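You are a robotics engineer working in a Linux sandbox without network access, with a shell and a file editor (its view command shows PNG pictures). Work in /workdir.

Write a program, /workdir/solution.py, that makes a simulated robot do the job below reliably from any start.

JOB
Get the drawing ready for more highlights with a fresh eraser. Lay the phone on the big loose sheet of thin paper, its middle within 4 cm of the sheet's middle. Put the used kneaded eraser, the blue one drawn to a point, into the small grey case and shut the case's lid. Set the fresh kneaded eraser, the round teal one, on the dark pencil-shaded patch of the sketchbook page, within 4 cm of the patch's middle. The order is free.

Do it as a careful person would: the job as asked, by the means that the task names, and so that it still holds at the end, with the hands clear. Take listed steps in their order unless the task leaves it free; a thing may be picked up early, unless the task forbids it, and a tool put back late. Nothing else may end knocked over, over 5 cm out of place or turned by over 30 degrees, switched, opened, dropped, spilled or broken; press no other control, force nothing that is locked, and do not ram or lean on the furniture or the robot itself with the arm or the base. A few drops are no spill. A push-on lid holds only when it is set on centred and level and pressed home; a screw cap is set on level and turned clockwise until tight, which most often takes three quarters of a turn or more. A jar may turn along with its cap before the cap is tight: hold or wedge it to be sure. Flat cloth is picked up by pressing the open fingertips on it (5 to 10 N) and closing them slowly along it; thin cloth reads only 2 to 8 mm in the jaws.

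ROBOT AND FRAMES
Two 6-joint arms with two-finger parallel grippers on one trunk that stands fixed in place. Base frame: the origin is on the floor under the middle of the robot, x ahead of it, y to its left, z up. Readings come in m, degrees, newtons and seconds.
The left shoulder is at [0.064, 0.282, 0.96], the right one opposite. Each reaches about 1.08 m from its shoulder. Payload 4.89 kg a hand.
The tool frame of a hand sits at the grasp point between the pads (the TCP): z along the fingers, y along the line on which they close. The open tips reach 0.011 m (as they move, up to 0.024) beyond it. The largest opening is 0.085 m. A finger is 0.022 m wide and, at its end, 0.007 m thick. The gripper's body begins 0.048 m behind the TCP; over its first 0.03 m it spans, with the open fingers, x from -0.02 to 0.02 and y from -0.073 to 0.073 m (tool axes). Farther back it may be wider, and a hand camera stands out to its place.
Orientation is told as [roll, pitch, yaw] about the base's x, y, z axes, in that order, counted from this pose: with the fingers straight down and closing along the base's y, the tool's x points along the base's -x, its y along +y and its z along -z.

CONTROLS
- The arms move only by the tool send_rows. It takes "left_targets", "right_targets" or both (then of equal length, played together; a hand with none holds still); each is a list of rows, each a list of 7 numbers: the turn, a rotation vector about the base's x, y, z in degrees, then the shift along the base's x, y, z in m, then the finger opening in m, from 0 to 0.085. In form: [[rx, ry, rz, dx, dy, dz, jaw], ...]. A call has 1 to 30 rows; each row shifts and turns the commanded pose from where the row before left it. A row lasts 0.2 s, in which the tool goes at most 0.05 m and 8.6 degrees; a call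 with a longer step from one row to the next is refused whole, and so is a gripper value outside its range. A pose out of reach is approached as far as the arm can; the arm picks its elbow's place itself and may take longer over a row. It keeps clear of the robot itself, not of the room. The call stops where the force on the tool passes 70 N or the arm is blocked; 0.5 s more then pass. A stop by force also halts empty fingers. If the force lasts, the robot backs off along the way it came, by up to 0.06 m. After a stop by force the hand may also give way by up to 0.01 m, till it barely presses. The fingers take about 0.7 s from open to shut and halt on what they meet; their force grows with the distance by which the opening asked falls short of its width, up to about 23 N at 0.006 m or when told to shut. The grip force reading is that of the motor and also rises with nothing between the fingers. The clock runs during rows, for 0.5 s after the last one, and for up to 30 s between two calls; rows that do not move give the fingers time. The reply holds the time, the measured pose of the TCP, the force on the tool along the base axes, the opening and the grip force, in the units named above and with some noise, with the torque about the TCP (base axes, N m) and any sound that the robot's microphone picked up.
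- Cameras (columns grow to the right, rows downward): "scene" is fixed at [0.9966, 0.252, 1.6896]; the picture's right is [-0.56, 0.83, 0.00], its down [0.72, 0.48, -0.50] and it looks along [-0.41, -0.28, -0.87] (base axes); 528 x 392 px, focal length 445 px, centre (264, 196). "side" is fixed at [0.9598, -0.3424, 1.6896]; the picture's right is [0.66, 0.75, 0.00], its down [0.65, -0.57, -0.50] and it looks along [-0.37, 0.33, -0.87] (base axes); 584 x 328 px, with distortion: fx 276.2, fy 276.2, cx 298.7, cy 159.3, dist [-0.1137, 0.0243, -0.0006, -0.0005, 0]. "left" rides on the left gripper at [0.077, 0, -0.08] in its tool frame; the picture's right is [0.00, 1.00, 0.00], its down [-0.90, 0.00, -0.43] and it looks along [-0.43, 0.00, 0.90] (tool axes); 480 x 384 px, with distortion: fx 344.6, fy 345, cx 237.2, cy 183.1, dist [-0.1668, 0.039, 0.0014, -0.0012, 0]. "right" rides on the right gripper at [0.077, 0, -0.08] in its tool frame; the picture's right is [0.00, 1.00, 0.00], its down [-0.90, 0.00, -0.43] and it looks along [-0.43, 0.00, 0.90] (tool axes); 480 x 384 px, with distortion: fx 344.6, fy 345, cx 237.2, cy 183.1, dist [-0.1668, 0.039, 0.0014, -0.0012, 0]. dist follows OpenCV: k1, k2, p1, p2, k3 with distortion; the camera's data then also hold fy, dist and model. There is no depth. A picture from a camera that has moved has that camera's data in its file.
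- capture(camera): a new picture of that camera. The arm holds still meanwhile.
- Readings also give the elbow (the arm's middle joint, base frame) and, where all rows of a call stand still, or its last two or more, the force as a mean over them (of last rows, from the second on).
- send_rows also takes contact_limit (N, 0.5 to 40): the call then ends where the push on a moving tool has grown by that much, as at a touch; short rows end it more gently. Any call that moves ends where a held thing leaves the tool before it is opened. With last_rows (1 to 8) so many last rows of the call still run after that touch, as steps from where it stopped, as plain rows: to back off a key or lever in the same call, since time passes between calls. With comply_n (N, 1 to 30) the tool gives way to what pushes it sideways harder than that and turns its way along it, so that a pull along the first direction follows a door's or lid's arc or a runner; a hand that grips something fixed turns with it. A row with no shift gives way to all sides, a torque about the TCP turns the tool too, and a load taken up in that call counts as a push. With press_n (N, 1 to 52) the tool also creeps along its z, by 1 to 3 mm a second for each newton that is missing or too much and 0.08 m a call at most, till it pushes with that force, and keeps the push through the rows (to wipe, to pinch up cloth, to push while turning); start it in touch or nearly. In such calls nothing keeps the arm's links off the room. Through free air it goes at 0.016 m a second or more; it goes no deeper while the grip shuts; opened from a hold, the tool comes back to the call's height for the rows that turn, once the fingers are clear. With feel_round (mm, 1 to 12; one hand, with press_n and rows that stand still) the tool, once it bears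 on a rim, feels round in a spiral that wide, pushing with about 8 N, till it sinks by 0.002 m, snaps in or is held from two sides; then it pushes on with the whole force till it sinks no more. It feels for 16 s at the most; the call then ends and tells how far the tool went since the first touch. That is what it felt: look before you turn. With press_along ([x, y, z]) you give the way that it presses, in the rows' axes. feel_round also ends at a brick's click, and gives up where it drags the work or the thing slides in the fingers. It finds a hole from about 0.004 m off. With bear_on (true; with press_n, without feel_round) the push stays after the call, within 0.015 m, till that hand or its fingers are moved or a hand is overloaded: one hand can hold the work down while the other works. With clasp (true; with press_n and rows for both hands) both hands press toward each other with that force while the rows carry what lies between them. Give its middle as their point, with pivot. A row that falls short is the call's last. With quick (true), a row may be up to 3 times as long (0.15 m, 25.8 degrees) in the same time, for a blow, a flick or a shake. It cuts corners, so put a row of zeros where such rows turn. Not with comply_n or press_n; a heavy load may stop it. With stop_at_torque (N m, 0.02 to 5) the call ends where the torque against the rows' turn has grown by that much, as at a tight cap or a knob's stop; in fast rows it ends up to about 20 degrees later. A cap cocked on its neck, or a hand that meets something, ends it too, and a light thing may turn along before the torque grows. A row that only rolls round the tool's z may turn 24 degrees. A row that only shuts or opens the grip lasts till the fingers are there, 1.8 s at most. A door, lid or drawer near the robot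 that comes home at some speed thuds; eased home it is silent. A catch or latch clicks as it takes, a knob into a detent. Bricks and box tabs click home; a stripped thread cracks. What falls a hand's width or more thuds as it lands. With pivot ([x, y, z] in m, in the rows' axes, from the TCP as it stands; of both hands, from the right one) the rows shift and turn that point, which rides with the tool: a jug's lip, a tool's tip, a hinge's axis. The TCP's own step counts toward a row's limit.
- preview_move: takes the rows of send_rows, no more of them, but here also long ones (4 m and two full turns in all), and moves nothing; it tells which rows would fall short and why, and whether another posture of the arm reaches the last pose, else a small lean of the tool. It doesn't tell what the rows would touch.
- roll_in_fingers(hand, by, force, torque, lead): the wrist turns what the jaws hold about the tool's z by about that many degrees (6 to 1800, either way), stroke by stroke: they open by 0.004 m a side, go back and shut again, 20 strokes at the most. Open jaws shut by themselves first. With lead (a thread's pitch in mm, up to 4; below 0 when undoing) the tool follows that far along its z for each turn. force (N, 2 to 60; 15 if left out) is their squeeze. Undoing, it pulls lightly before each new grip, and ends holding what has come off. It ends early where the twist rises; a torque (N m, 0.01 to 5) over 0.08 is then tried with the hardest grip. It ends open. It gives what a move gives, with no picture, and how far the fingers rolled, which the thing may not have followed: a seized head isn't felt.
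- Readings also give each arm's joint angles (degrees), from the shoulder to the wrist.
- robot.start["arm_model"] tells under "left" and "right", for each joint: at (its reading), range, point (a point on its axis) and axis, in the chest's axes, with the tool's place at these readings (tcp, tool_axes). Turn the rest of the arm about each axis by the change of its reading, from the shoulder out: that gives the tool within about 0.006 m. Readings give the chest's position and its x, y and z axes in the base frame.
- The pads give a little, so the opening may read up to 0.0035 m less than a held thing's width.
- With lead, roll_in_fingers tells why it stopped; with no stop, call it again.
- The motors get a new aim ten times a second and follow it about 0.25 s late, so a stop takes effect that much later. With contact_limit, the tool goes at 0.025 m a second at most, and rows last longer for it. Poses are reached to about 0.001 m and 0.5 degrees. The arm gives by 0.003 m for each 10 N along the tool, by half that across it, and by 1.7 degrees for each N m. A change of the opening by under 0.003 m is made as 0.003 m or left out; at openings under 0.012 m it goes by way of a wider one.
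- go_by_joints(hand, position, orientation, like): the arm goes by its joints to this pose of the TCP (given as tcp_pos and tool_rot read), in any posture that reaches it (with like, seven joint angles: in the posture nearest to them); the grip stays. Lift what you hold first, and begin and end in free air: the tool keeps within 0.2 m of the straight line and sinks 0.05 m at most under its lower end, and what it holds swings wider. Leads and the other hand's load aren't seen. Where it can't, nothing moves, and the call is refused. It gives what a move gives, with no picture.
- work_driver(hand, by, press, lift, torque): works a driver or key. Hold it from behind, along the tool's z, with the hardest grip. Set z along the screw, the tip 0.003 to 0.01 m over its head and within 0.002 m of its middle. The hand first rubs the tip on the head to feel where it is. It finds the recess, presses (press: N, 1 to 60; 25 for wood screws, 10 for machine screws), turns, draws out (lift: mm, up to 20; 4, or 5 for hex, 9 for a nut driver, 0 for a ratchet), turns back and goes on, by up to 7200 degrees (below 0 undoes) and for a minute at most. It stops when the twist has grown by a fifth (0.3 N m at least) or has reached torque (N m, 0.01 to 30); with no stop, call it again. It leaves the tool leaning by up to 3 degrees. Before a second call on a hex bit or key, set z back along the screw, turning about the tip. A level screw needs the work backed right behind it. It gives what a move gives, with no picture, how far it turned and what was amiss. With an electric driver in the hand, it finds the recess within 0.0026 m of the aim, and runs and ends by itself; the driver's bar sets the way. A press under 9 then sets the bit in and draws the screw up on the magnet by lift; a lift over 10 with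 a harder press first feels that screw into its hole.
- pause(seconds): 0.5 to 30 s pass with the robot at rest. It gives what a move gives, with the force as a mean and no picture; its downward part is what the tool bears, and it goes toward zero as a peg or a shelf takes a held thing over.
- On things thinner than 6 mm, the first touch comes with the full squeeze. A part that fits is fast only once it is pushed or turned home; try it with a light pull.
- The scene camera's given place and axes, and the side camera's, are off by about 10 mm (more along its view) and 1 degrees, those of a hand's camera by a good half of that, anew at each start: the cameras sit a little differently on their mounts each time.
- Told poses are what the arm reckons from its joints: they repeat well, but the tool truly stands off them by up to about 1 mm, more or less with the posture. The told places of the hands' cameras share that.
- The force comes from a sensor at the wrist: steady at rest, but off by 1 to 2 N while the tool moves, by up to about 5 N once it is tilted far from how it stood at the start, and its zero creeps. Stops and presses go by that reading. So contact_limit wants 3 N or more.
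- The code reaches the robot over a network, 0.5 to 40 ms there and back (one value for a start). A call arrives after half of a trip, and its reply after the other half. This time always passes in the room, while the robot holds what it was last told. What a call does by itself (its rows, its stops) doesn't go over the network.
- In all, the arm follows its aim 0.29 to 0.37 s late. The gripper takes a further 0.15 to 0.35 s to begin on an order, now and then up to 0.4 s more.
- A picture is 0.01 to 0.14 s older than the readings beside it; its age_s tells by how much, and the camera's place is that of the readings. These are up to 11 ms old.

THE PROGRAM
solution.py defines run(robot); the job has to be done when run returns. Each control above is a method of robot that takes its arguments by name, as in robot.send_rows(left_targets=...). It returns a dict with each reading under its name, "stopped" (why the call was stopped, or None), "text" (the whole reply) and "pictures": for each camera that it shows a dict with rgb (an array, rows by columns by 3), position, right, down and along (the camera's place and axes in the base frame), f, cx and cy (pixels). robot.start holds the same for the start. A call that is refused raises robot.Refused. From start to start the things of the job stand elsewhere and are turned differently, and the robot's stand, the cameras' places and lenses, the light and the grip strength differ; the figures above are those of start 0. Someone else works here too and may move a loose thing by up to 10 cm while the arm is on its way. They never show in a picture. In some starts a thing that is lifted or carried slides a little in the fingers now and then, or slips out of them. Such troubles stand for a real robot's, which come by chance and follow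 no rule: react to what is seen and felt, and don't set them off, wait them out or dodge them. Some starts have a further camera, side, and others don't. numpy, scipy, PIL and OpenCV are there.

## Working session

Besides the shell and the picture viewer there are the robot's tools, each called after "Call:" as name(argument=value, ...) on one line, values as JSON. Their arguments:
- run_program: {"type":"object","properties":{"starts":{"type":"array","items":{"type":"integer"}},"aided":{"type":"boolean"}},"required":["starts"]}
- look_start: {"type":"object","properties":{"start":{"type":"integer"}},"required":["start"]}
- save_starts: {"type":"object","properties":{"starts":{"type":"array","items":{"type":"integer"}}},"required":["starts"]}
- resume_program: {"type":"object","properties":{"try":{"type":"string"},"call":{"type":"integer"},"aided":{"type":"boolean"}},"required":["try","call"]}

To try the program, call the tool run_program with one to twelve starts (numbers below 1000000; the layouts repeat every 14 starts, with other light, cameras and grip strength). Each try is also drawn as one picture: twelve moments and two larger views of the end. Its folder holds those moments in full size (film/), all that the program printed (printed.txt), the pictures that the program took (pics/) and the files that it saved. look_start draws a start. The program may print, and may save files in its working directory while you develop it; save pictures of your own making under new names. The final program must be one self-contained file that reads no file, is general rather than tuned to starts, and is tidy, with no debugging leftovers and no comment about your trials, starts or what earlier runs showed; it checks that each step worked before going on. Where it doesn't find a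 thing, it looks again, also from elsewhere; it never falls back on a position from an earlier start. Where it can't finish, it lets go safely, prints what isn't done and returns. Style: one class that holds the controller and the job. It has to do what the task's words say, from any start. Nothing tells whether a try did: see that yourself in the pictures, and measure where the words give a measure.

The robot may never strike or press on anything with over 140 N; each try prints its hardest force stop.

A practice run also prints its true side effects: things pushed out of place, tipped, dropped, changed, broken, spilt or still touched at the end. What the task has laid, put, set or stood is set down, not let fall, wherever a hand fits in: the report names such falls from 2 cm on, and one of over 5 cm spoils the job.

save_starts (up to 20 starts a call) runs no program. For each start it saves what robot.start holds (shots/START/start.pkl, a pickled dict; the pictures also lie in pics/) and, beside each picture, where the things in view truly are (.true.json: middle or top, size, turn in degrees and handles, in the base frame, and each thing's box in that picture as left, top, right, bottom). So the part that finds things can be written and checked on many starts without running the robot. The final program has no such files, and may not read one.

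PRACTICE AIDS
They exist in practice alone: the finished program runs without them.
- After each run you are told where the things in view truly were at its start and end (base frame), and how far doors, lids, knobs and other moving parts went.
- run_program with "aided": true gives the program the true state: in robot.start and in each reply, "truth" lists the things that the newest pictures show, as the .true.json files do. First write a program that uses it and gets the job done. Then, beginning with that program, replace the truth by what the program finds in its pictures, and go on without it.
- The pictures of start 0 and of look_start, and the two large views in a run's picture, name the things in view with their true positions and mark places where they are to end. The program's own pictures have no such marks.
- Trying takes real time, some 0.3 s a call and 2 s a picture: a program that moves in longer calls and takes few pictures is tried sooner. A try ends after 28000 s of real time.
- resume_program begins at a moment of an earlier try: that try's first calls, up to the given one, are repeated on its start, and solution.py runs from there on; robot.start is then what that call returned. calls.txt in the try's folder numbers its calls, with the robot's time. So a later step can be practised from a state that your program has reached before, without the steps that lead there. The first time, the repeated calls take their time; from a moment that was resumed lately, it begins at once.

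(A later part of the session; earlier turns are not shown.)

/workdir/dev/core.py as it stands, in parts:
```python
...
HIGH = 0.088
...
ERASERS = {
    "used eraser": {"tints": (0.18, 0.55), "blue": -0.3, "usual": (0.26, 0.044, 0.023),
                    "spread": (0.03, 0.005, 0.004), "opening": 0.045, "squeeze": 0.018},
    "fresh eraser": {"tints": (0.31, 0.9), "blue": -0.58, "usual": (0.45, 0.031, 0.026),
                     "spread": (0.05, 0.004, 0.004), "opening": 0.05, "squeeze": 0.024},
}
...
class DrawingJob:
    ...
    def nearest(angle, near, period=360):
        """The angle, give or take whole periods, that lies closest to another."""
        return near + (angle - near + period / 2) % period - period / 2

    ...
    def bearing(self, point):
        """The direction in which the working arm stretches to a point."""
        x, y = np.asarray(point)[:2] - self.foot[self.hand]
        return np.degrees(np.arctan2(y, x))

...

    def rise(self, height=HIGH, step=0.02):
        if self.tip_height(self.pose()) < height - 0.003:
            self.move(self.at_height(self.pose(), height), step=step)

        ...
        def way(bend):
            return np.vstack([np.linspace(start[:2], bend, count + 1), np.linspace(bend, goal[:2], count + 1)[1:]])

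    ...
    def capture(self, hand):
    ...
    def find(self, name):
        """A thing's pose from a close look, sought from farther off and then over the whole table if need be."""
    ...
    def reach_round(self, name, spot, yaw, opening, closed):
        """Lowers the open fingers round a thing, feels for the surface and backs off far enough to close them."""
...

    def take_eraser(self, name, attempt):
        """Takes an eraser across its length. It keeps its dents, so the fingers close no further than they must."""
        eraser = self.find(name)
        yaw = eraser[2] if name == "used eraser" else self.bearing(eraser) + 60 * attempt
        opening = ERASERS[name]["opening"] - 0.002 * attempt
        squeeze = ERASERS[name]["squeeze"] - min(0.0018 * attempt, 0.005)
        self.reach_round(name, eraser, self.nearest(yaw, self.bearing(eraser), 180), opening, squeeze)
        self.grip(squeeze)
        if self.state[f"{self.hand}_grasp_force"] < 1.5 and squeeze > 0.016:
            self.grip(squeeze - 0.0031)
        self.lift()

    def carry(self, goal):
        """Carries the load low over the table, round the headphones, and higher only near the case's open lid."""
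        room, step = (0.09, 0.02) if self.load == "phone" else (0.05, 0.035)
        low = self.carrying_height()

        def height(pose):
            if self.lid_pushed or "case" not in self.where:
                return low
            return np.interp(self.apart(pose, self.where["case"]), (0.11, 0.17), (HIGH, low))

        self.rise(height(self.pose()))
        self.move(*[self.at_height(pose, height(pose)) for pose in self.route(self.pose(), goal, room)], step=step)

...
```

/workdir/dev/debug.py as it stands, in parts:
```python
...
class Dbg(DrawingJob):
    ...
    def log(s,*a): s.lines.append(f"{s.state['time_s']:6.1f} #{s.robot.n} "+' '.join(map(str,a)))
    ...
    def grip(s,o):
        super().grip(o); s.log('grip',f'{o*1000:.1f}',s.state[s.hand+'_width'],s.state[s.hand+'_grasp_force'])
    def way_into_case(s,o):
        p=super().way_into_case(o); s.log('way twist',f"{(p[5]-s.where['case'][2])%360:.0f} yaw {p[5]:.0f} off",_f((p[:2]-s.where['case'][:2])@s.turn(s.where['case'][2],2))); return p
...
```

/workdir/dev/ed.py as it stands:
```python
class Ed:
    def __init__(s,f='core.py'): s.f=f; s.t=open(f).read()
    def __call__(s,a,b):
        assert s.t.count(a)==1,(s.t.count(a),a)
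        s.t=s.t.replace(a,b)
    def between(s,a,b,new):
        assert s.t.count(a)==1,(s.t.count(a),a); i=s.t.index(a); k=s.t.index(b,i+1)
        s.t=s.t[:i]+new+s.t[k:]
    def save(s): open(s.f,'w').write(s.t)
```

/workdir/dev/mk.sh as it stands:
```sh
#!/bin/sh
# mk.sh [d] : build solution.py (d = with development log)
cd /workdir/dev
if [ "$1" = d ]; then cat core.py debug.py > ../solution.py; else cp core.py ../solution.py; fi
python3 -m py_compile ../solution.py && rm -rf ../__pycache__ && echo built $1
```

```bash
cd /workdir; for s in 210 223 300; do echo "## $s"; grep -v preview runs/019_start$s/log.txt | grep -B4 -A8 TROUBLE | cut -c1-140; done
```

```text
## 210
  44.5 #34 unmoved used eraser True [-0.2 0.3][44.3 22.8]
  48.1 #35 feel True tips 5.6 lean [-0 -0] yaw -63 
  49.2 #37 unmoved used eraser True [-0.2 -0.1][44.7 22.7]
  51.9 #38 grip 18.0 0.0188 2.1
  54.2 #39 TROUBLE stow_eraser RuntimeError('stopped in row 7 (right hand): the held thing left the tool; the commanded pose is now the meas
  56.0 #40 grip 33.0 0.0328 0.0
  62.2 #44 detect case r 1 [0.413 0.099][2 119]   q [1.00 0.35 0.33]
  62.2 #44 == eraser_stowed False
  67.1 #47 detect used eraser r 1 [0.540 -0.271][115]  [26 46 21]0.06
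  68.3 #50 detect used eraser r 1 [0.540 -0.271][116]  [26 45 21]0.06
  70.5 #53 unmoved used eraser True [0.2 -0.4][46.2 20.3]
  74.1 #54 feel True tips 5.5 lean [-0 -0] yaw -63 
  75.3 #56 unmoved used eraser True [0.6 -0.8][47.4 20.3]
## 223
  99.1 #77 unmoved phone True q 0.71 d [0.5 0.2] [0.1]
 102.6 #78 feel True tips 6.7 lean [0 0] yaw -1 
 103.9 #80 unmoved phone True q 0.73 d [0.0 0.4] [-0.0]
 105.8 #81 grip 70.5 0.0787 38.8
 109.0 #84 TROUBLE lay_phone RuntimeError('stopped in row 6 (right hand): the held thing left the tool; the commanded pose is now the measur
 110.7 #85 grip 85.0 0.0851 0.0
 116.2 #91 detect sheet r 1 [0.814 -0.096][176]   q [0.86 0.67 0.57]
 116.2 #91 detect phone r 1 [0.723 -0.126][358]   q [0.99 0.64 0.61]
 116.2 #91 == phone_laid False
 118.5 #94 detect phone r 1 [0.723 -0.125][358]   q [0.78 0.53 0.52]
 121.0 #97 unmoved phone True q 0.70 d [0.8 0.5] [0.2]
 124.5 #98 feel True tips 6.6 lean [0 0] yaw -2 
 125.8 #100 unmoved phone True q 0.71 d [0.5 0.9] [-0.0]
 127.9 #101 grip 70.5 0.0787 38.5
 131.8 #104 TROUBLE lay_phone RuntimeError('stopped in row 8 (right hand): the held thing left the tool; the commanded pose is now the measu
 133.5 #105 grip 85.0 0.0851 0.0
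 139.0 #111 detect sheet r 1 [0.814 -0.096][176]   q [0.85 0.69 0.59]
 139.0 #111 detect phone r 1 [0.775 -0.110][358]   q [1.00 0.62 0.59]
 139.0 #111 == phone_laid False
 141.3 #114 detect phone r 1 [0.775 -0.110][358]   q [0.80 0.52 0.46]
 143.7 #117 unmoved phone True q 0.73 d [0.6 0.4] [0.4]
 147.2 #118 feel True tips 6.5 lean [0 0] yaw -2 
 148.5 #120 unmoved phone True q 0.69 d [0.6 0.4] [-0.0]
## 300
  44.0 #34 unmoved used eraser True [-0.3 -0.0][43.6 22.9]
  47.7 #35 feel True tips 5.6 lean [0 0] yaw 22 
  49.0 #37 unmoved used eraser True [-0.9 0.0][43.8 23.2]
  51.1 #38 grip 18.0 0.0189 2.4
  52.6 #39 TROUBLE stow_eraser RuntimeError('stopped in row 6 (right hand): the held thing left the tool; the commanded pose is now the meas
  54.5 #40 grip 33.0 0.0333 0.0
  58.8 #44 detect case r 1 [0.250 -0.071][43 119]   q [0.89 0.36 0.36]
  58.8 #44 == eraser_stowed False
  61.8 #47 detect used eraser r 1 [0.553 -0.005][26]  [25 46 19]0.07
  64.1 #50 unmoved used eraser True [-0.5 0.5][47.0 19.3]
  67.7 #51 feel True tips 5.5 lean [0 0] yaw 26 
  69.0 #53 unmoved used eraser True [-1.4 0.5][46.2 19.7]
  70.9 #54 grip 16.2 0.0163 2.2
```

```bash
cd /workdir; sed -n 36,40p runs/019_start300/calls.txt; cat > solution.py <<'EOF'
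import numpy as np
def show(r,robot,tag):
    c=robot.capture(camera="right")
    t=[x for x in c.get('truth') or [] if x['name'].startswith('pointed')]
    rel=(np.array(t[0]['centre'])-np.array(c['right_tcp_pos']))*1000 if t else None
    print(tag,round(r['time_s'],1),r['right_width'],r['right_grasp_force'],None if rel is None else rel.round(1),r['stopped'])
def run(robot):
    z=[0]*6
    j=0.018
    r=robot.send_rows(right_targets=[z+[j]]*4); show(r,robot,'grip')
    for k in range(6):
        r=robot.send_rows(right_targets=[[0,0,0,0,0,0.007,j]]); show(r,robot,'up%d'%k)
    for k in range(3):
        r=robot.send_rows(right_targets=[z+[j]]*2); show(r,robot,'still%d'%k)
EOF
```

```text
36 49.0 s send_rows
37 49.0 s capture
38 51.1 s send_rows
39 52.6 s send_rows
40 54.5 s send_rows
```

Call:
resume_program(try="019_start300", call=37, aided=true)

```text
start 300: the program crashed; ended at 51 s after 2 calls; force stops 0; side effects: pointed eraser is still touched; picture: runs/020_start300/film.png
truly, at the start (base frame, m): mobile phone middle [0.683, -0.009, 0.771], turned 177.0 degrees; sketchbook middle [0.661, -0.123, 0.763], turned 177.0 degrees; pointed kneaded eraser middle [0.551, 0.0, 0.772]; eraser case middle [0.25, -0.072, 0.773], turned 43.0 degrees; eraser case lid middle [0.221, -0.042, 0.812], turned to 120.0 degrees (shut 0.0, open 120.0); round kneaded eraser middle [0.846, 0.178, 0.769]; headphones power key middle [0.652, 0.211, 0.831], slid to -0.0 (shut 0.0, open 0.001); plain ear cup middle [0.58, 0.199, 0.801], turned to 0.0 degrees (shut 0.0, open 95.0); folding headphones middle [0.618, 0.212, 0.784], turned -90.0 degrees; white eraser chip middle [0.616, 0.152, 0.762], turned -90.0 degrees; keyed ear cup middle [0.672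, 0.22, 0.8], turned to 0.0 degrees (shut 0.0, open 95.0); phone power key middle [0.643, -0.019, 0.771], slid to -0.0 (shut 0.0, open 0.001); phone volume key middle [0.642, -0.047, 0.771], slid to -0.0 (shut 0.0, open 0.001); thin paper sheet middle [0.717, -0.122, 0.765], its own corners [[0.879, 0.078, 0.764], [0.603, 0.108, 0.765], [0.555, -0.328, 0.765], [0.834, -0.33, 0.765]], 100% lying open; clear wrapper middle [0.852, 0.183, 0.761], its own corners [[0.836, 0.202, 0.76], [0.827, 0.164, 0.76], [0.869, 0.165, 0.761], [0.874, 0.206, 0.762]], 100% lying open; sketchbook cover middle [0.628, -0.552, 0.755], turned to -2.0 degrees (shut 180.0, open 0.0)
truly, at the end (base frame, m): mobile phone middle [0.683, -0.009, 0.771], turned 177.0 degrees; sketchbook middle [0.661, -0.123, 0.763], turned 177.0 degrees; pointed kneaded eraser middle [0.551, 0.0, 0.773]; eraser case middle [0.25, -0.072, 0.773], turned 43.0 degrees; eraser case lid middle [0.221, -0.042, 0.812], turned to 120.0 degrees (shut 0.0, open 120.0); round kneaded eraser middle [0.846, 0.178, 0.769]; phone power key middle [0.643, -0.019, 0.771], slid to -0.0 (shut 0.0, open 0.001); phone volume key middle [0.642, -0.047, 0.771], slid to -0.0 (shut 0.0, open 0.001); white eraser chip middle [0.616, 0.152, 0.762], turned -90.0 degrees; plain ear cup middle [0.58, 0.199, 0.801], turned to 0.0 degrees (shut 0.0, open 95.0); thin paper sheet middle [0.717, -0.122, 0.765], its own corners [[0.879, 0.078, 0.764], [0.603, 0.108, 0.765], [0.555, -0.328, 0.765], [0.834, -0.33, 0.764]], 100% lying open; headphones power key middle [0.652, 0.211, 0.831], slid to -0.0 (shut 0.0, open 0.001); folding headphones middle [0.618, 0.212, 0.784], turned -90.0 degrees; keyed ear cup middle [0.672, 0.22, 0.8], turned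 to 0.0 degrees (shut 0.0, open 95.0); clear wrapper middle [0.852, 0.183, 0.761], its own corners [[0.836, 0.202, 0.76], [0.827, 0.164, 0.76], [0.869, 0.165, 0.761], [0.874, 0.206, 0.762]], 100% lying open; plain wooden pencil middle [0.889, 0.124, 0.763], turned 175.0 degrees
truly, parts that move: eraser case lid turns from 0 (shut) to 120 (open) degrees: 120 at the start, 120 to 120 on the way, 120 at the end; headphones power key slides from 0 (shut) to 1 (open) mm: -0 at the start, -0 to -0 on the way, -0 at the end; plain ear cup turns from 0 (shut) to 95 (open) degrees: 0 at the start, 0 to 0 on the way, 0 at the end; keyed ear cup turns from 0 (shut) to 95 (open) degrees: 0 at the start, 0 to 0 on the way, 0 at the end; phone power key slides from 0 (shut) to 1 (open) mm: -0 at the start, -0 to -0 on the way, -0 at the end; phone volume key slides from 0 (shut) to 1 (open) mm: -0 at the start, -0 to -0 on the way, -0 at the end; sketchbook cover turns from 180 (shut) to 0 (open) degrees: -2 at the start, -2 to -2 on the way, -2 at the end
Traceback (most recent call last):
  File "solution.py", line 10, in run
    r=robot.send_rows(right_targets=[z+[j]]*4); show(r,robot,'grip')
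                                                ~~~~^^^^^^^^^^^^^^^^
  File "solution.py", line 5, in show
    rel=(np.array(t[0]['centre'])-np.array(c['right_tcp_pos']))*1000 if t else None
                                           ~^^^^^^^^^^^^^^^^^
KeyError: 'right_tcp_pos'
```

```bash
cd /workdir; sed -i "s/np.array(c\['right_tcp_pos'\])/np.array(r['right_tcp_pos'])/" solution.py
```

```text
(no output)
```

Call:
resume_program(try="019_start300", call=37, aided=true)

```text
start 300: the program ran to its end; ended at 60 s after 20 calls; force stops 0; side effects: none; picture: runs/021_start300/film.png
truly, at the start (base frame, m): mobile phone middle [0.683, -0.009, 0.771], turned 177.0 degrees; sketchbook middle [0.661, -0.123, 0.763], turned 177.0 degrees; pointed kneaded eraser middle [0.551, 0.0, 0.772]; eraser case middle [0.25, -0.072, 0.773], turned 43.0 degrees; eraser case lid middle [0.221, -0.042, 0.812], turned to 120.0 degrees (shut 0.0, open 120.0); round kneaded eraser middle [0.846, 0.178, 0.769]; headphones power key middle [0.652, 0.211, 0.831], slid to -0.0 (shut 0.0, open 0.001); plain ear cup middle [0.58, 0.199, 0.801], turned to 0.0 degrees (shut 0.0, open 95.0); folding headphones middle [0.618, 0.212, 0.784], turned -90.0 degrees; white eraser chip middle [0.616, 0.152, 0.762], turned -90.0 degrees; keyed ear cup middle [0.672, 0.22, 0.8], turned to 0.0 degrees (shut 0.0, open 95.0); phone power key middle [0.643, -0.019, 0.771], slid to -0.0 (shut 0.0, open 0.001); phone volume key middle [0.642, -0.047, 0.771], slid to -0.0 (shut 0.0, open 0.001); thin paper sheet middle [0.717, -0.122, 0.765], its own corners [[0.879, 0.078, 0.764], [0.603, 0.108, 0.765], [0.555, -0.328, 0.765], [0.834, -0.33, 0.765]], 100% lying open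; clear wrapper middle [0.852, 0.183, 0.761], its own corners [[0.836, 0.202, 0.76], [0.827, 0.164, 0.76], [0.869, 0.165, 0.761], [0.874, 0.206, 0.762]], 100% lying open; sketchbook cover middle [0.628, -0.552, 0.755], turned to -2.0 degrees (shut 180.0, open 0.0)
truly, at the end (base frame, m): mobile phone middle [0.683, -0.009, 0.771], turned 177.0 degrees; sketchbook middle [0.661, -0.123, 0.763], turned 177.0 degrees; pointed kneaded eraser middle [0.551, -0.001, 0.773]; eraser case middle [0.25, -0.072, 0.773], turned 43.0 degrees; eraser case lid middle [0.221, -0.042, 0.812], turned to 120.0 degrees (shut 0.0, open 120.0); round kneaded eraser middle [0.846, 0.178, 0.769]; phone power key middle [0.643, -0.019, 0.771], slid to -0.0 (shut 0.0, open 0.001); phone volume key middle [0.642, -0.047, 0.771], slid to -0.0 (shut 0.0, open 0.001); white eraser chip middle [0.616, 0.152, 0.762], turned -90.0 degrees; plain ear cup middle [0.58, 0.199, 0.801], turned to 0.0 degrees (shut 0.0, open 95.0); thin paper sheet middle [0.717, -0.122, 0.765], its own corners [[0.879, 0.078, 0.764], [0.603, 0.108, 0.765], [0.555, -0.328, 0.765], [0.834, -0.33, 0.764]], 100% lying open; folding headphones middle [0.618, 0.212, 0.784], turned -90.0 degrees; keyed ear cup middle [0.672, 0.22, 0.8], turned to 0.0 degrees (shut 0.0, open 95.0); clear wrapper middle [0.852, 0.183, 0.761], its own corners [[0.836, 0.202, 0.76], [0.827, 0.164, 0.76], [0.869, 0.165, 0.761], [0.874, 0.206, 0.762]], 100% lying open; plain wooden pencil middle [0.889, 0.124, 0.763], turned 175.0 degrees
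truly, parts that move: eraser case lid turns from 0 (shut) to 120 (open) degrees: 120 at the start, 120 to 120 on the way, 120 at the end; headphones power key slides from 0 (shut) to 1 (open) mm: -0 at the start, -0 to -0 on the way, -0 at the end; plain ear cup turns from 0 (shut) to 95 (open) degrees: 0 at the start, 0 to 0 on the way, 0 at the end; keyed ear cup turns from 0 (shut) to 95 (open) degrees: 0 at the start, 0 to 0 on the way, 0 at the end; phone power key slides from 0 (shut) to 1 (open) mm: -0 at the start, -0 to -0 on the way, -0 at the end; phone volume key slides from 0 (shut) to 1 (open) mm: -0 at the start, -0 to -0 on the way, -0 at the end; sketchbook cover turns from 180 (shut) to 0 (open) degrees: -2 at the start, -2 to -2 on the way, -2 at the end
grip 51.1 0.0189 1.8 [ -0.9   0.4 -17.9] None
up0 52.4 0.0185 0.3 [ -0.7  -0.5 -25.4] stopped in row 1 (right hand): the held thing left the tool; the commanded pose is now the measured one
up1 53.3 0.0185 0.1 [ -0.6  -0.1 -32.2] None
up2 54.2 0.0185 0.0 [ -0.4  -0.1 -39. ] None
up3 55.1 0.0185 0.1 [ -0.3  -0.2 -46.4] None
up4 56.0 0.0185 0.0 [ -0.4  -0.1 -52.8] None
up5 56.9 0.0185 0.1 [ -0.3   0.  -60.2] None
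still0 58.0 0.0185 0.1 [ -0.3   0.  -60.1] None
still1 59.1 0.0185 0.0 [ -0.3   0.  -60.1] None
still2 60.2 0.0185 0.0 [ -0.3   0.  -60.1] None
```

```bash
cd /workdir; cat > solution.py <<'EOF'
import numpy as np
def run(robot):
    z=[0]*6
    for j in (0.021,0.018,0.015,0.012):
        out=[]
        r=robot.send_rows(right_targets=[z+[j]])
        for k in range(9):
            out.append(f"{r['time_s']:.1f}:{r['right_width']*1000:.1f}/{r['right_grasp_force']}"+('!' if r['stopped'] else ''))
            r=robot.send_rows(right_targets=[z+[j]]) if k>3 else robot.pause(seconds=0.5)
        c=robot.capture(camera="right")
        t=[x for x in c.get('truth') or [] if x['name'].startswith('pointed')]
        print(j,' '.join(out),t[0].get('size'))
EOF
```

```text
(no output)
```

Call:
resume_program(try="019_start300", call=37, aided=true)

```text
start 300: the program ran to its end; ended at 88 s after 44 calls; force stops 0; side effects: pointed eraser is still touched; picture: runs/022_start300/film.png
truly, at the start (base frame, m): mobile phone middle [0.683, -0.009, 0.771], turned 177.0 degrees; sketchbook middle [0.661, -0.123, 0.763], turned 177.0 degrees; pointed kneaded eraser middle [0.551, 0.0, 0.772]; eraser case middle [0.25, -0.072, 0.773], turned 43.0 degrees; eraser case lid middle [0.221, -0.042, 0.812], turned to 120.0 degrees (shut 0.0, open 120.0); round kneaded eraser middle [0.846, 0.178, 0.769]; headphones power key middle [0.652, 0.211, 0.831], slid to -0.0 (shut 0.0, open 0.001); plain ear cup middle [0.58, 0.199, 0.801], turned to 0.0 degrees (shut 0.0, open 95.0); folding headphones middle [0.618, 0.212, 0.784], turned -90.0 degrees; white eraser chip middle [0.616, 0.152, 0.762], turned -90.0 degrees; keyed ear cup middle [0.672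, 0.22, 0.8], turned to 0.0 degrees (shut 0.0, open 95.0); phone power key middle [0.643, -0.019, 0.771], slid to -0.0 (shut 0.0, open 0.001); phone volume key middle [0.642, -0.047, 0.771], slid to -0.0 (shut 0.0, open 0.001); thin paper sheet middle [0.717, -0.122, 0.765], its own corners [[0.879, 0.078, 0.764], [0.603, 0.108, 0.765], [0.555, -0.328, 0.765], [0.834, -0.33, 0.765]], 100% lying open; clear wrapper middle [0.852, 0.183, 0.761], its own corners [[0.836, 0.202, 0.76], [0.827, 0.164, 0.76], [0.869, 0.165, 0.761], [0.874, 0.206, 0.762]], 100% lying open; sketchbook cover middle [0.628, -0.552, 0.755], turned to -2.0 degrees (shut 180.0, open 0.0)
truly, at the end (base frame, m): mobile phone middle [0.683, -0.009, 0.771], turned 177.0 degrees; sketchbook middle [0.661, -0.123, 0.763], turned 177.0 degrees; pointed kneaded eraser middle [0.551, 0.0, 0.774]; eraser case middle [0.25, -0.072, 0.773], turned 43.0 degrees; eraser case lid middle [0.221, -0.042, 0.812], turned to 120.0 degrees (shut 0.0, open 120.0); round kneaded eraser middle [0.846, 0.178, 0.769]; plain ear cup middle [0.58, 0.199, 0.801], turned to 0.0 degrees (shut 0.0, open 95.0); thin paper sheet middle [0.717, -0.122, 0.765], its own corners [[0.879, 0.078, 0.764], [0.603, 0.108, 0.765], [0.555, -0.328, 0.765], [0.834, -0.33, 0.764]], 100% lying open; folding headphones middle [0.618, 0.212, 0.784], turned -90.0 degrees; keyed ear cup middle [0.672, 0.22, 0.8], turned to 0.0 degrees (shut 0.0, open 95.0); clear wrapper middle [0.852, 0.183, 0.761], its own corners [[0.836, 0.202, 0.76], [0.827, 0.164, 0.76], [0.869, 0.165, 0.761], [0.874, 0.206, 0.762]], 100% lying open; plain wooden pencil middle [0.889, 0.124, 0.763], turned 175.0 degrees
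truly, parts that move: eraser case lid turns from 0 (shut) to 120 (open) degrees: 120 at the start, 120 to 120 on the way, 120 at the end; headphones power key slides from 0 (shut) to 1 (open) mm: -0 at the start, -0 to -0 on the way, -0 at the end; plain ear cup turns from 0 (shut) to 95 (open) degrees: 0 at the start, 0 to 0 on the way, 0 at the end; keyed ear cup turns from 0 (shut) to 95 (open) degrees: 0 at the start, 0 to 0 on the way, 0 at the end; phone power key slides from 0 (shut) to 1 (open) mm: -0 at the start, -0 to -0 on the way, -0 at the end; phone volume key slides from 0 (shut) to 1 (open) mm: -0 at the start, -0 to -0 on the way, -0 at the end; sketchbook cover turns from 180 (shut) to 0 (open) degrees: -2 at the start, -2 to -2 on the way, -2 at the end
0.021 50.5:21.5/0.8 51.5:21.5/0.7 52.5:21.5/0.5 53.5:21.5/0.6 54.5:21.5/0.8 55.4:21.5/0.5 56.3:21.5/1.2 57.1:21.5/0.3 58.0:21.5/1.1 None
0.018 60.2:18.1/2.4 61.2:18.1/2.0 62.2:18.1/1.8 63.2:18.1/1.9 64.2:18.1/1.8 65.1:18.1/1.3 66.0:18.1/1.5 66.9:18.1/2.0 67.8:18.1/2.1 None
0.015 69.8:15.9/4.6 70.8:15.5/2.7 71.8:15.5/2.7 72.8:15.5/2.9 73.8:15.5/2.3 74.7:15.5/2.2 75.6:15.5/2.2 76.5:15.5/2.6 77.3:15.5/1.9 None
0.012 79.5:13.3/6.5 80.5:12.9/4.9 81.5:12.9/4.9 82.6:12.9/4.5 83.6:12.9/4.6 84.5:12.6/4.5 85.3:12.6/4.3 86.2:12.6/4.3 87.1:12.6/3.9 None
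```

```bash
cd /workdir; cat > solution.py <<'EOF'
import numpy as np
def show(r,robot,tag):
    c=robot.capture(camera="right")
    t=[x for x in c.get('truth') or [] if x['name'].startswith('pointed')]
    rel=(np.array(t[0]['centre'])-np.array(r['right_tcp_pos']))*1000 if t else None
    print(tag,round(r['time_s'],1),r['right_width'],r['right_grasp_force'],None if rel is None else rel.round(1),r['right_ft_force'],(r['stopped'] or '')[:20])
def run(robot):
    z=[0]*6
    j=0.015
    r=robot.send_rows(right_targets=[z+[j]]*4); show(r,robot,'grip')
    for k in range(8):
        r=robot.send_rows(right_targets=[[0,0,0,0,0,0.001 if k<3 else 0.007,j]]); show(r,robot,'up%d'%k)
    for k in range(2):
        r=robot.send_rows(right_targets=[z+[j]]*4); show(r,robot,'still%d'%k)
EOF
```

```text
(no output)
```

Call:
resume_program(try="019_start300", call=37, aided=true)

```text
start 300: the program ran to its end; ended at 62 s after 22 calls; force stops 0; side effects: pointed eraser is still touched; picture: runs/023_start300/film.png
truly, at the start (base frame, m): mobile phone middle [0.683, -0.009, 0.771], turned 177.0 degrees; sketchbook middle [0.661, -0.123, 0.763], turned 177.0 degrees; pointed kneaded eraser middle [0.551, 0.0, 0.772]; eraser case middle [0.25, -0.072, 0.773], turned 43.0 degrees; eraser case lid middle [0.221, -0.042, 0.812], turned to 120.0 degrees (shut 0.0, open 120.0); round kneaded eraser middle [0.846, 0.178, 0.769]; headphones power key middle [0.652, 0.211, 0.831], slid to -0.0 (shut 0.0, open 0.001); plain ear cup middle [0.58, 0.199, 0.801], turned to 0.0 degrees (shut 0.0, open 95.0); folding headphones middle [0.618, 0.212, 0.784], turned -90.0 degrees; white eraser chip middle [0.616, 0.152, 0.762], turned -90.0 degrees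; keyed ear cup middle [0.672, 0.22, 0.8], turned to 0.0 degrees (shut 0.0, open 95.0); phone power key middle [0.643, -0.019, 0.771], slid to -0.0 (shut 0.0, open 0.001); phone volume key middle [0.642, -0.047, 0.771], slid to -0.0 (shut 0.0, open 0.001); thin paper sheet middle [0.717, -0.122, 0.765], its own corners [[0.879, 0.078, 0.764], [0.603, 0.108, 0.765], [0.555, -0.328, 0.765], [0.834, -0.33, 0.765]], 100% lying open; clear wrapper middle [0.852, 0.183, 0.761], its own corners [[0.836, 0.202, 0.76], [0.827, 0.164, 0.76], [0.869, 0.165, 0.761], [0.874, 0.206, 0.762]], 100% lying open; sketchbook cover middle [0.628, -0.552, 0.755], turned to -2.0 degrees (shut 180.0, open 0.0)
truly, at the end (base frame, m): mobile phone middle [0.683, -0.009, 0.771], turned 177.0 degrees; sketchbook middle [0.661, -0.123, 0.763], turned 177.0 degrees; pointed kneaded eraser middle [0.551, 0.0, 0.811]; eraser case middle [0.25, -0.072, 0.773], turned 43.0 degrees; eraser case lid middle [0.221, -0.042, 0.812], turned to 120.0 degrees (shut 0.0, open 120.0); round kneaded eraser middle [0.846, 0.178, 0.769]; phone power key middle [0.643, -0.019, 0.771], slid to -0.0 (shut 0.0, open 0.001); phone volume key middle [0.642, -0.047, 0.771], slid to -0.0 (shut 0.0, open 0.001); white eraser chip middle [0.616, 0.152, 0.762], turned -90.0 degrees; plain ear cup middle [0.58, 0.199, 0.801], turned to 0.0 degrees (shut 0.0, open 95.0); thin paper sheet middle [0.717, -0.122, 0.765], its own corners [[0.879, 0.078, 0.764], [0.603, 0.108, 0.765], [0.555, -0.328, 0.765], [0.834, -0.33, 0.764]], 100% lying open; folding headphones middle [0.618, 0.212, 0.784], turned -90.0 degrees; keyed ear cup middle [0.672, 0.22, 0.8], turned to 0.0 degrees (shut 0.0, open 95.0); clear wrapper middle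 [0.852, 0.183, 0.761], its own corners [[0.836, 0.202, 0.76], [0.827, 0.164, 0.76], [0.869, 0.165, 0.761], [0.874, 0.206, 0.762]], 100% lying open; plain wooden pencil middle [0.889, 0.124, 0.763], turned 175.0 degrees
truly, parts that move: eraser case lid turns from 0 (shut) to 120 (open) degrees: 120 at the start, 120 to 120 on the way, 120 at the end; headphones power key slides from 0 (shut) to 1 (open) mm: -0 at the start, -0 to -0 on the way, -0 at the end; plain ear cup turns from 0 (shut) to 95 (open) degrees: 0 at the start, 0 to 0 on the way, 0 at the end; keyed ear cup turns from 0 (shut) to 95 (open) degrees: 0 at the start, 0 to 0 on the way, 0 at the end; phone power key slides from 0 (shut) to 1 (open) mm: -0 at the start, -0 to -0 on the way, -0 at the end; phone volume key slides from 0 (shut) to 1 (open) mm: -0 at the start, -0 to -0 on the way, -0 at the end; sketchbook cover turns from 180 (shut) to 0 (open) degrees: -2 at the start, -2 to -2 on the way, -2 at the end
grip 51.1 0.0159 3.4 [ -0.9   0.4 -18.1] [0.2, -0.2, 0.3] 
up0 53.1 0.0155 1.4 [ -0.9   0.1 -18.2] [-0.1, -0.4, -0.1] 
up1 54.0 0.0152 1.4 [ -0.7   0.3 -17.9] [0.0, -0.4, -0.5] 
up2 54.9 0.0152 1.4 [ -0.8   0.3 -17.9] [-0.1, -0.2, -0.5] 
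up3 55.8 0.0152 1.8 [ -0.8   0.3 -18.5] [-0.2, -0.4, -0.6] 
up4 56.7 0.0152 1.5 [ -0.7   0.3 -18.2] [0.5, -0.5, -0.6] 
up5 57.6 0.0152 0.9 [ -0.6   0.2 -18.1] [0.2, -0.7, -0.6] 
up6 58.5 0.0152 1.3 [ -0.4   0.4 -18.1] [0.3, -0.4, -0.9] 
up7 59.5 0.0152 1.8 [ -0.6   0.4 -18.3] [-0.4, -0.7, -0.6] 
still0 61.0 0.0152 1.9 [ -0.6   0.5 -18.3] [-0.3, -0.5, -0.8] 
still1 62.5 0.0152 1.9 [ -0.6   0.5 -18.3] [0.1, -0.7, -0.5]
```

```bash
cd /workdir/dev; cat > e1.py <<'EOF'
from ed import Ed
rep=Ed()
rep('"opening": 0.045, "squeeze": 0.018}','"opening": 0.045, "squeeze": 0.0155}')
rep.between('''    def take_eraser(self, name, attempt):''','''    def carry(self, goal):''','''    def take_eraser(self, name, attempt):
        """Takes an eraser across its length, closing further only if it gives way until the fingers hardly press."""
        eraser = self.find(name)
        yaw = eraser[2] if name == "used eraser" else self.bearing(eraser) + 60 * attempt
        opening = ERASERS[name]["opening"] - 0.002 * attempt
        squeeze = ERASERS[name]["squeeze"] - min(0.001 * attempt, 0.003)
        self.reach_round(name, eraser, self.nearest(yaw, self.bearing(eraser), 180), opening, squeeze)
        for narrower in np.arange(squeeze, 0.012, -0.0031)[:3]:
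            self.grip(narrower)
            if self.settled_grip() > 0.9:
                break
        self.lift()

''')
rep('''    def rise(self, height=HIGH, step=0.02):''','''    def settled_grip(self):
        """The force of the fingers once what they hold has had time to give way."""
        return np.mean([self.robot.pause(seconds=wait)[f"{self.hand}_grasp_force"] for wait in (1.5, 0.5)])

    def rise(self, height=HIGH, step=0.02):''')
rep.save()
t=open('debug.py').read()
t=t.replace("    def way_into_case(s,o):","""    def settled_grip(s):
        f=super().settled_grip(); s.log('grip settled',round(f,2)); return f
    def lift(s):
        try: super().lift()
        finally: s.log('grip lifted',s.load,s.state[s.hand+'_grasp_force'])
    def carry(s,g):
        try: super().carry(g)
        finally: s.log('grip carried',s.load,s.state[s.hand+'_grasp_force'])
    def way_into_case(s,o):""")
open('debug.py','w').write(t)
EOF
python3 e1.py; ./mk.sh d
cat > gr.py <<'EOF'
import sys,glob
for f in sorted(glob.glob(f'/workdir/runs/{sys.argv[1]}/log.txt')):
    s=''
    for l in open(f):
        a=l.split()
        if 'TROUBLE' in l: s+=' TROUBLE('+l.split('(',1)[1][1:40]+')'
        elif a[2]=='held': s+=' L%.0f'%(float(l.split('][')[1].split()[0])-float(l.split('[')[1].split()[0]))+('n' if '28.0' in l and '22.0' in l else '')
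        elif a[2]!='grip': continue
        elif a[3]=='settled': s+=f' s{a[4]}'
        elif a[3]=='lifted': s+=f' up{a[-1]}'
        elif a[3]=='carried': s+=f' c{a[-1]}'
        else: s+=f' [{a[3]}>{float(a[4])*1000:.1f}/{a[5]}]'
    print(f.split('/')[-2][9:],s)
EOF
```

```text
built d
```

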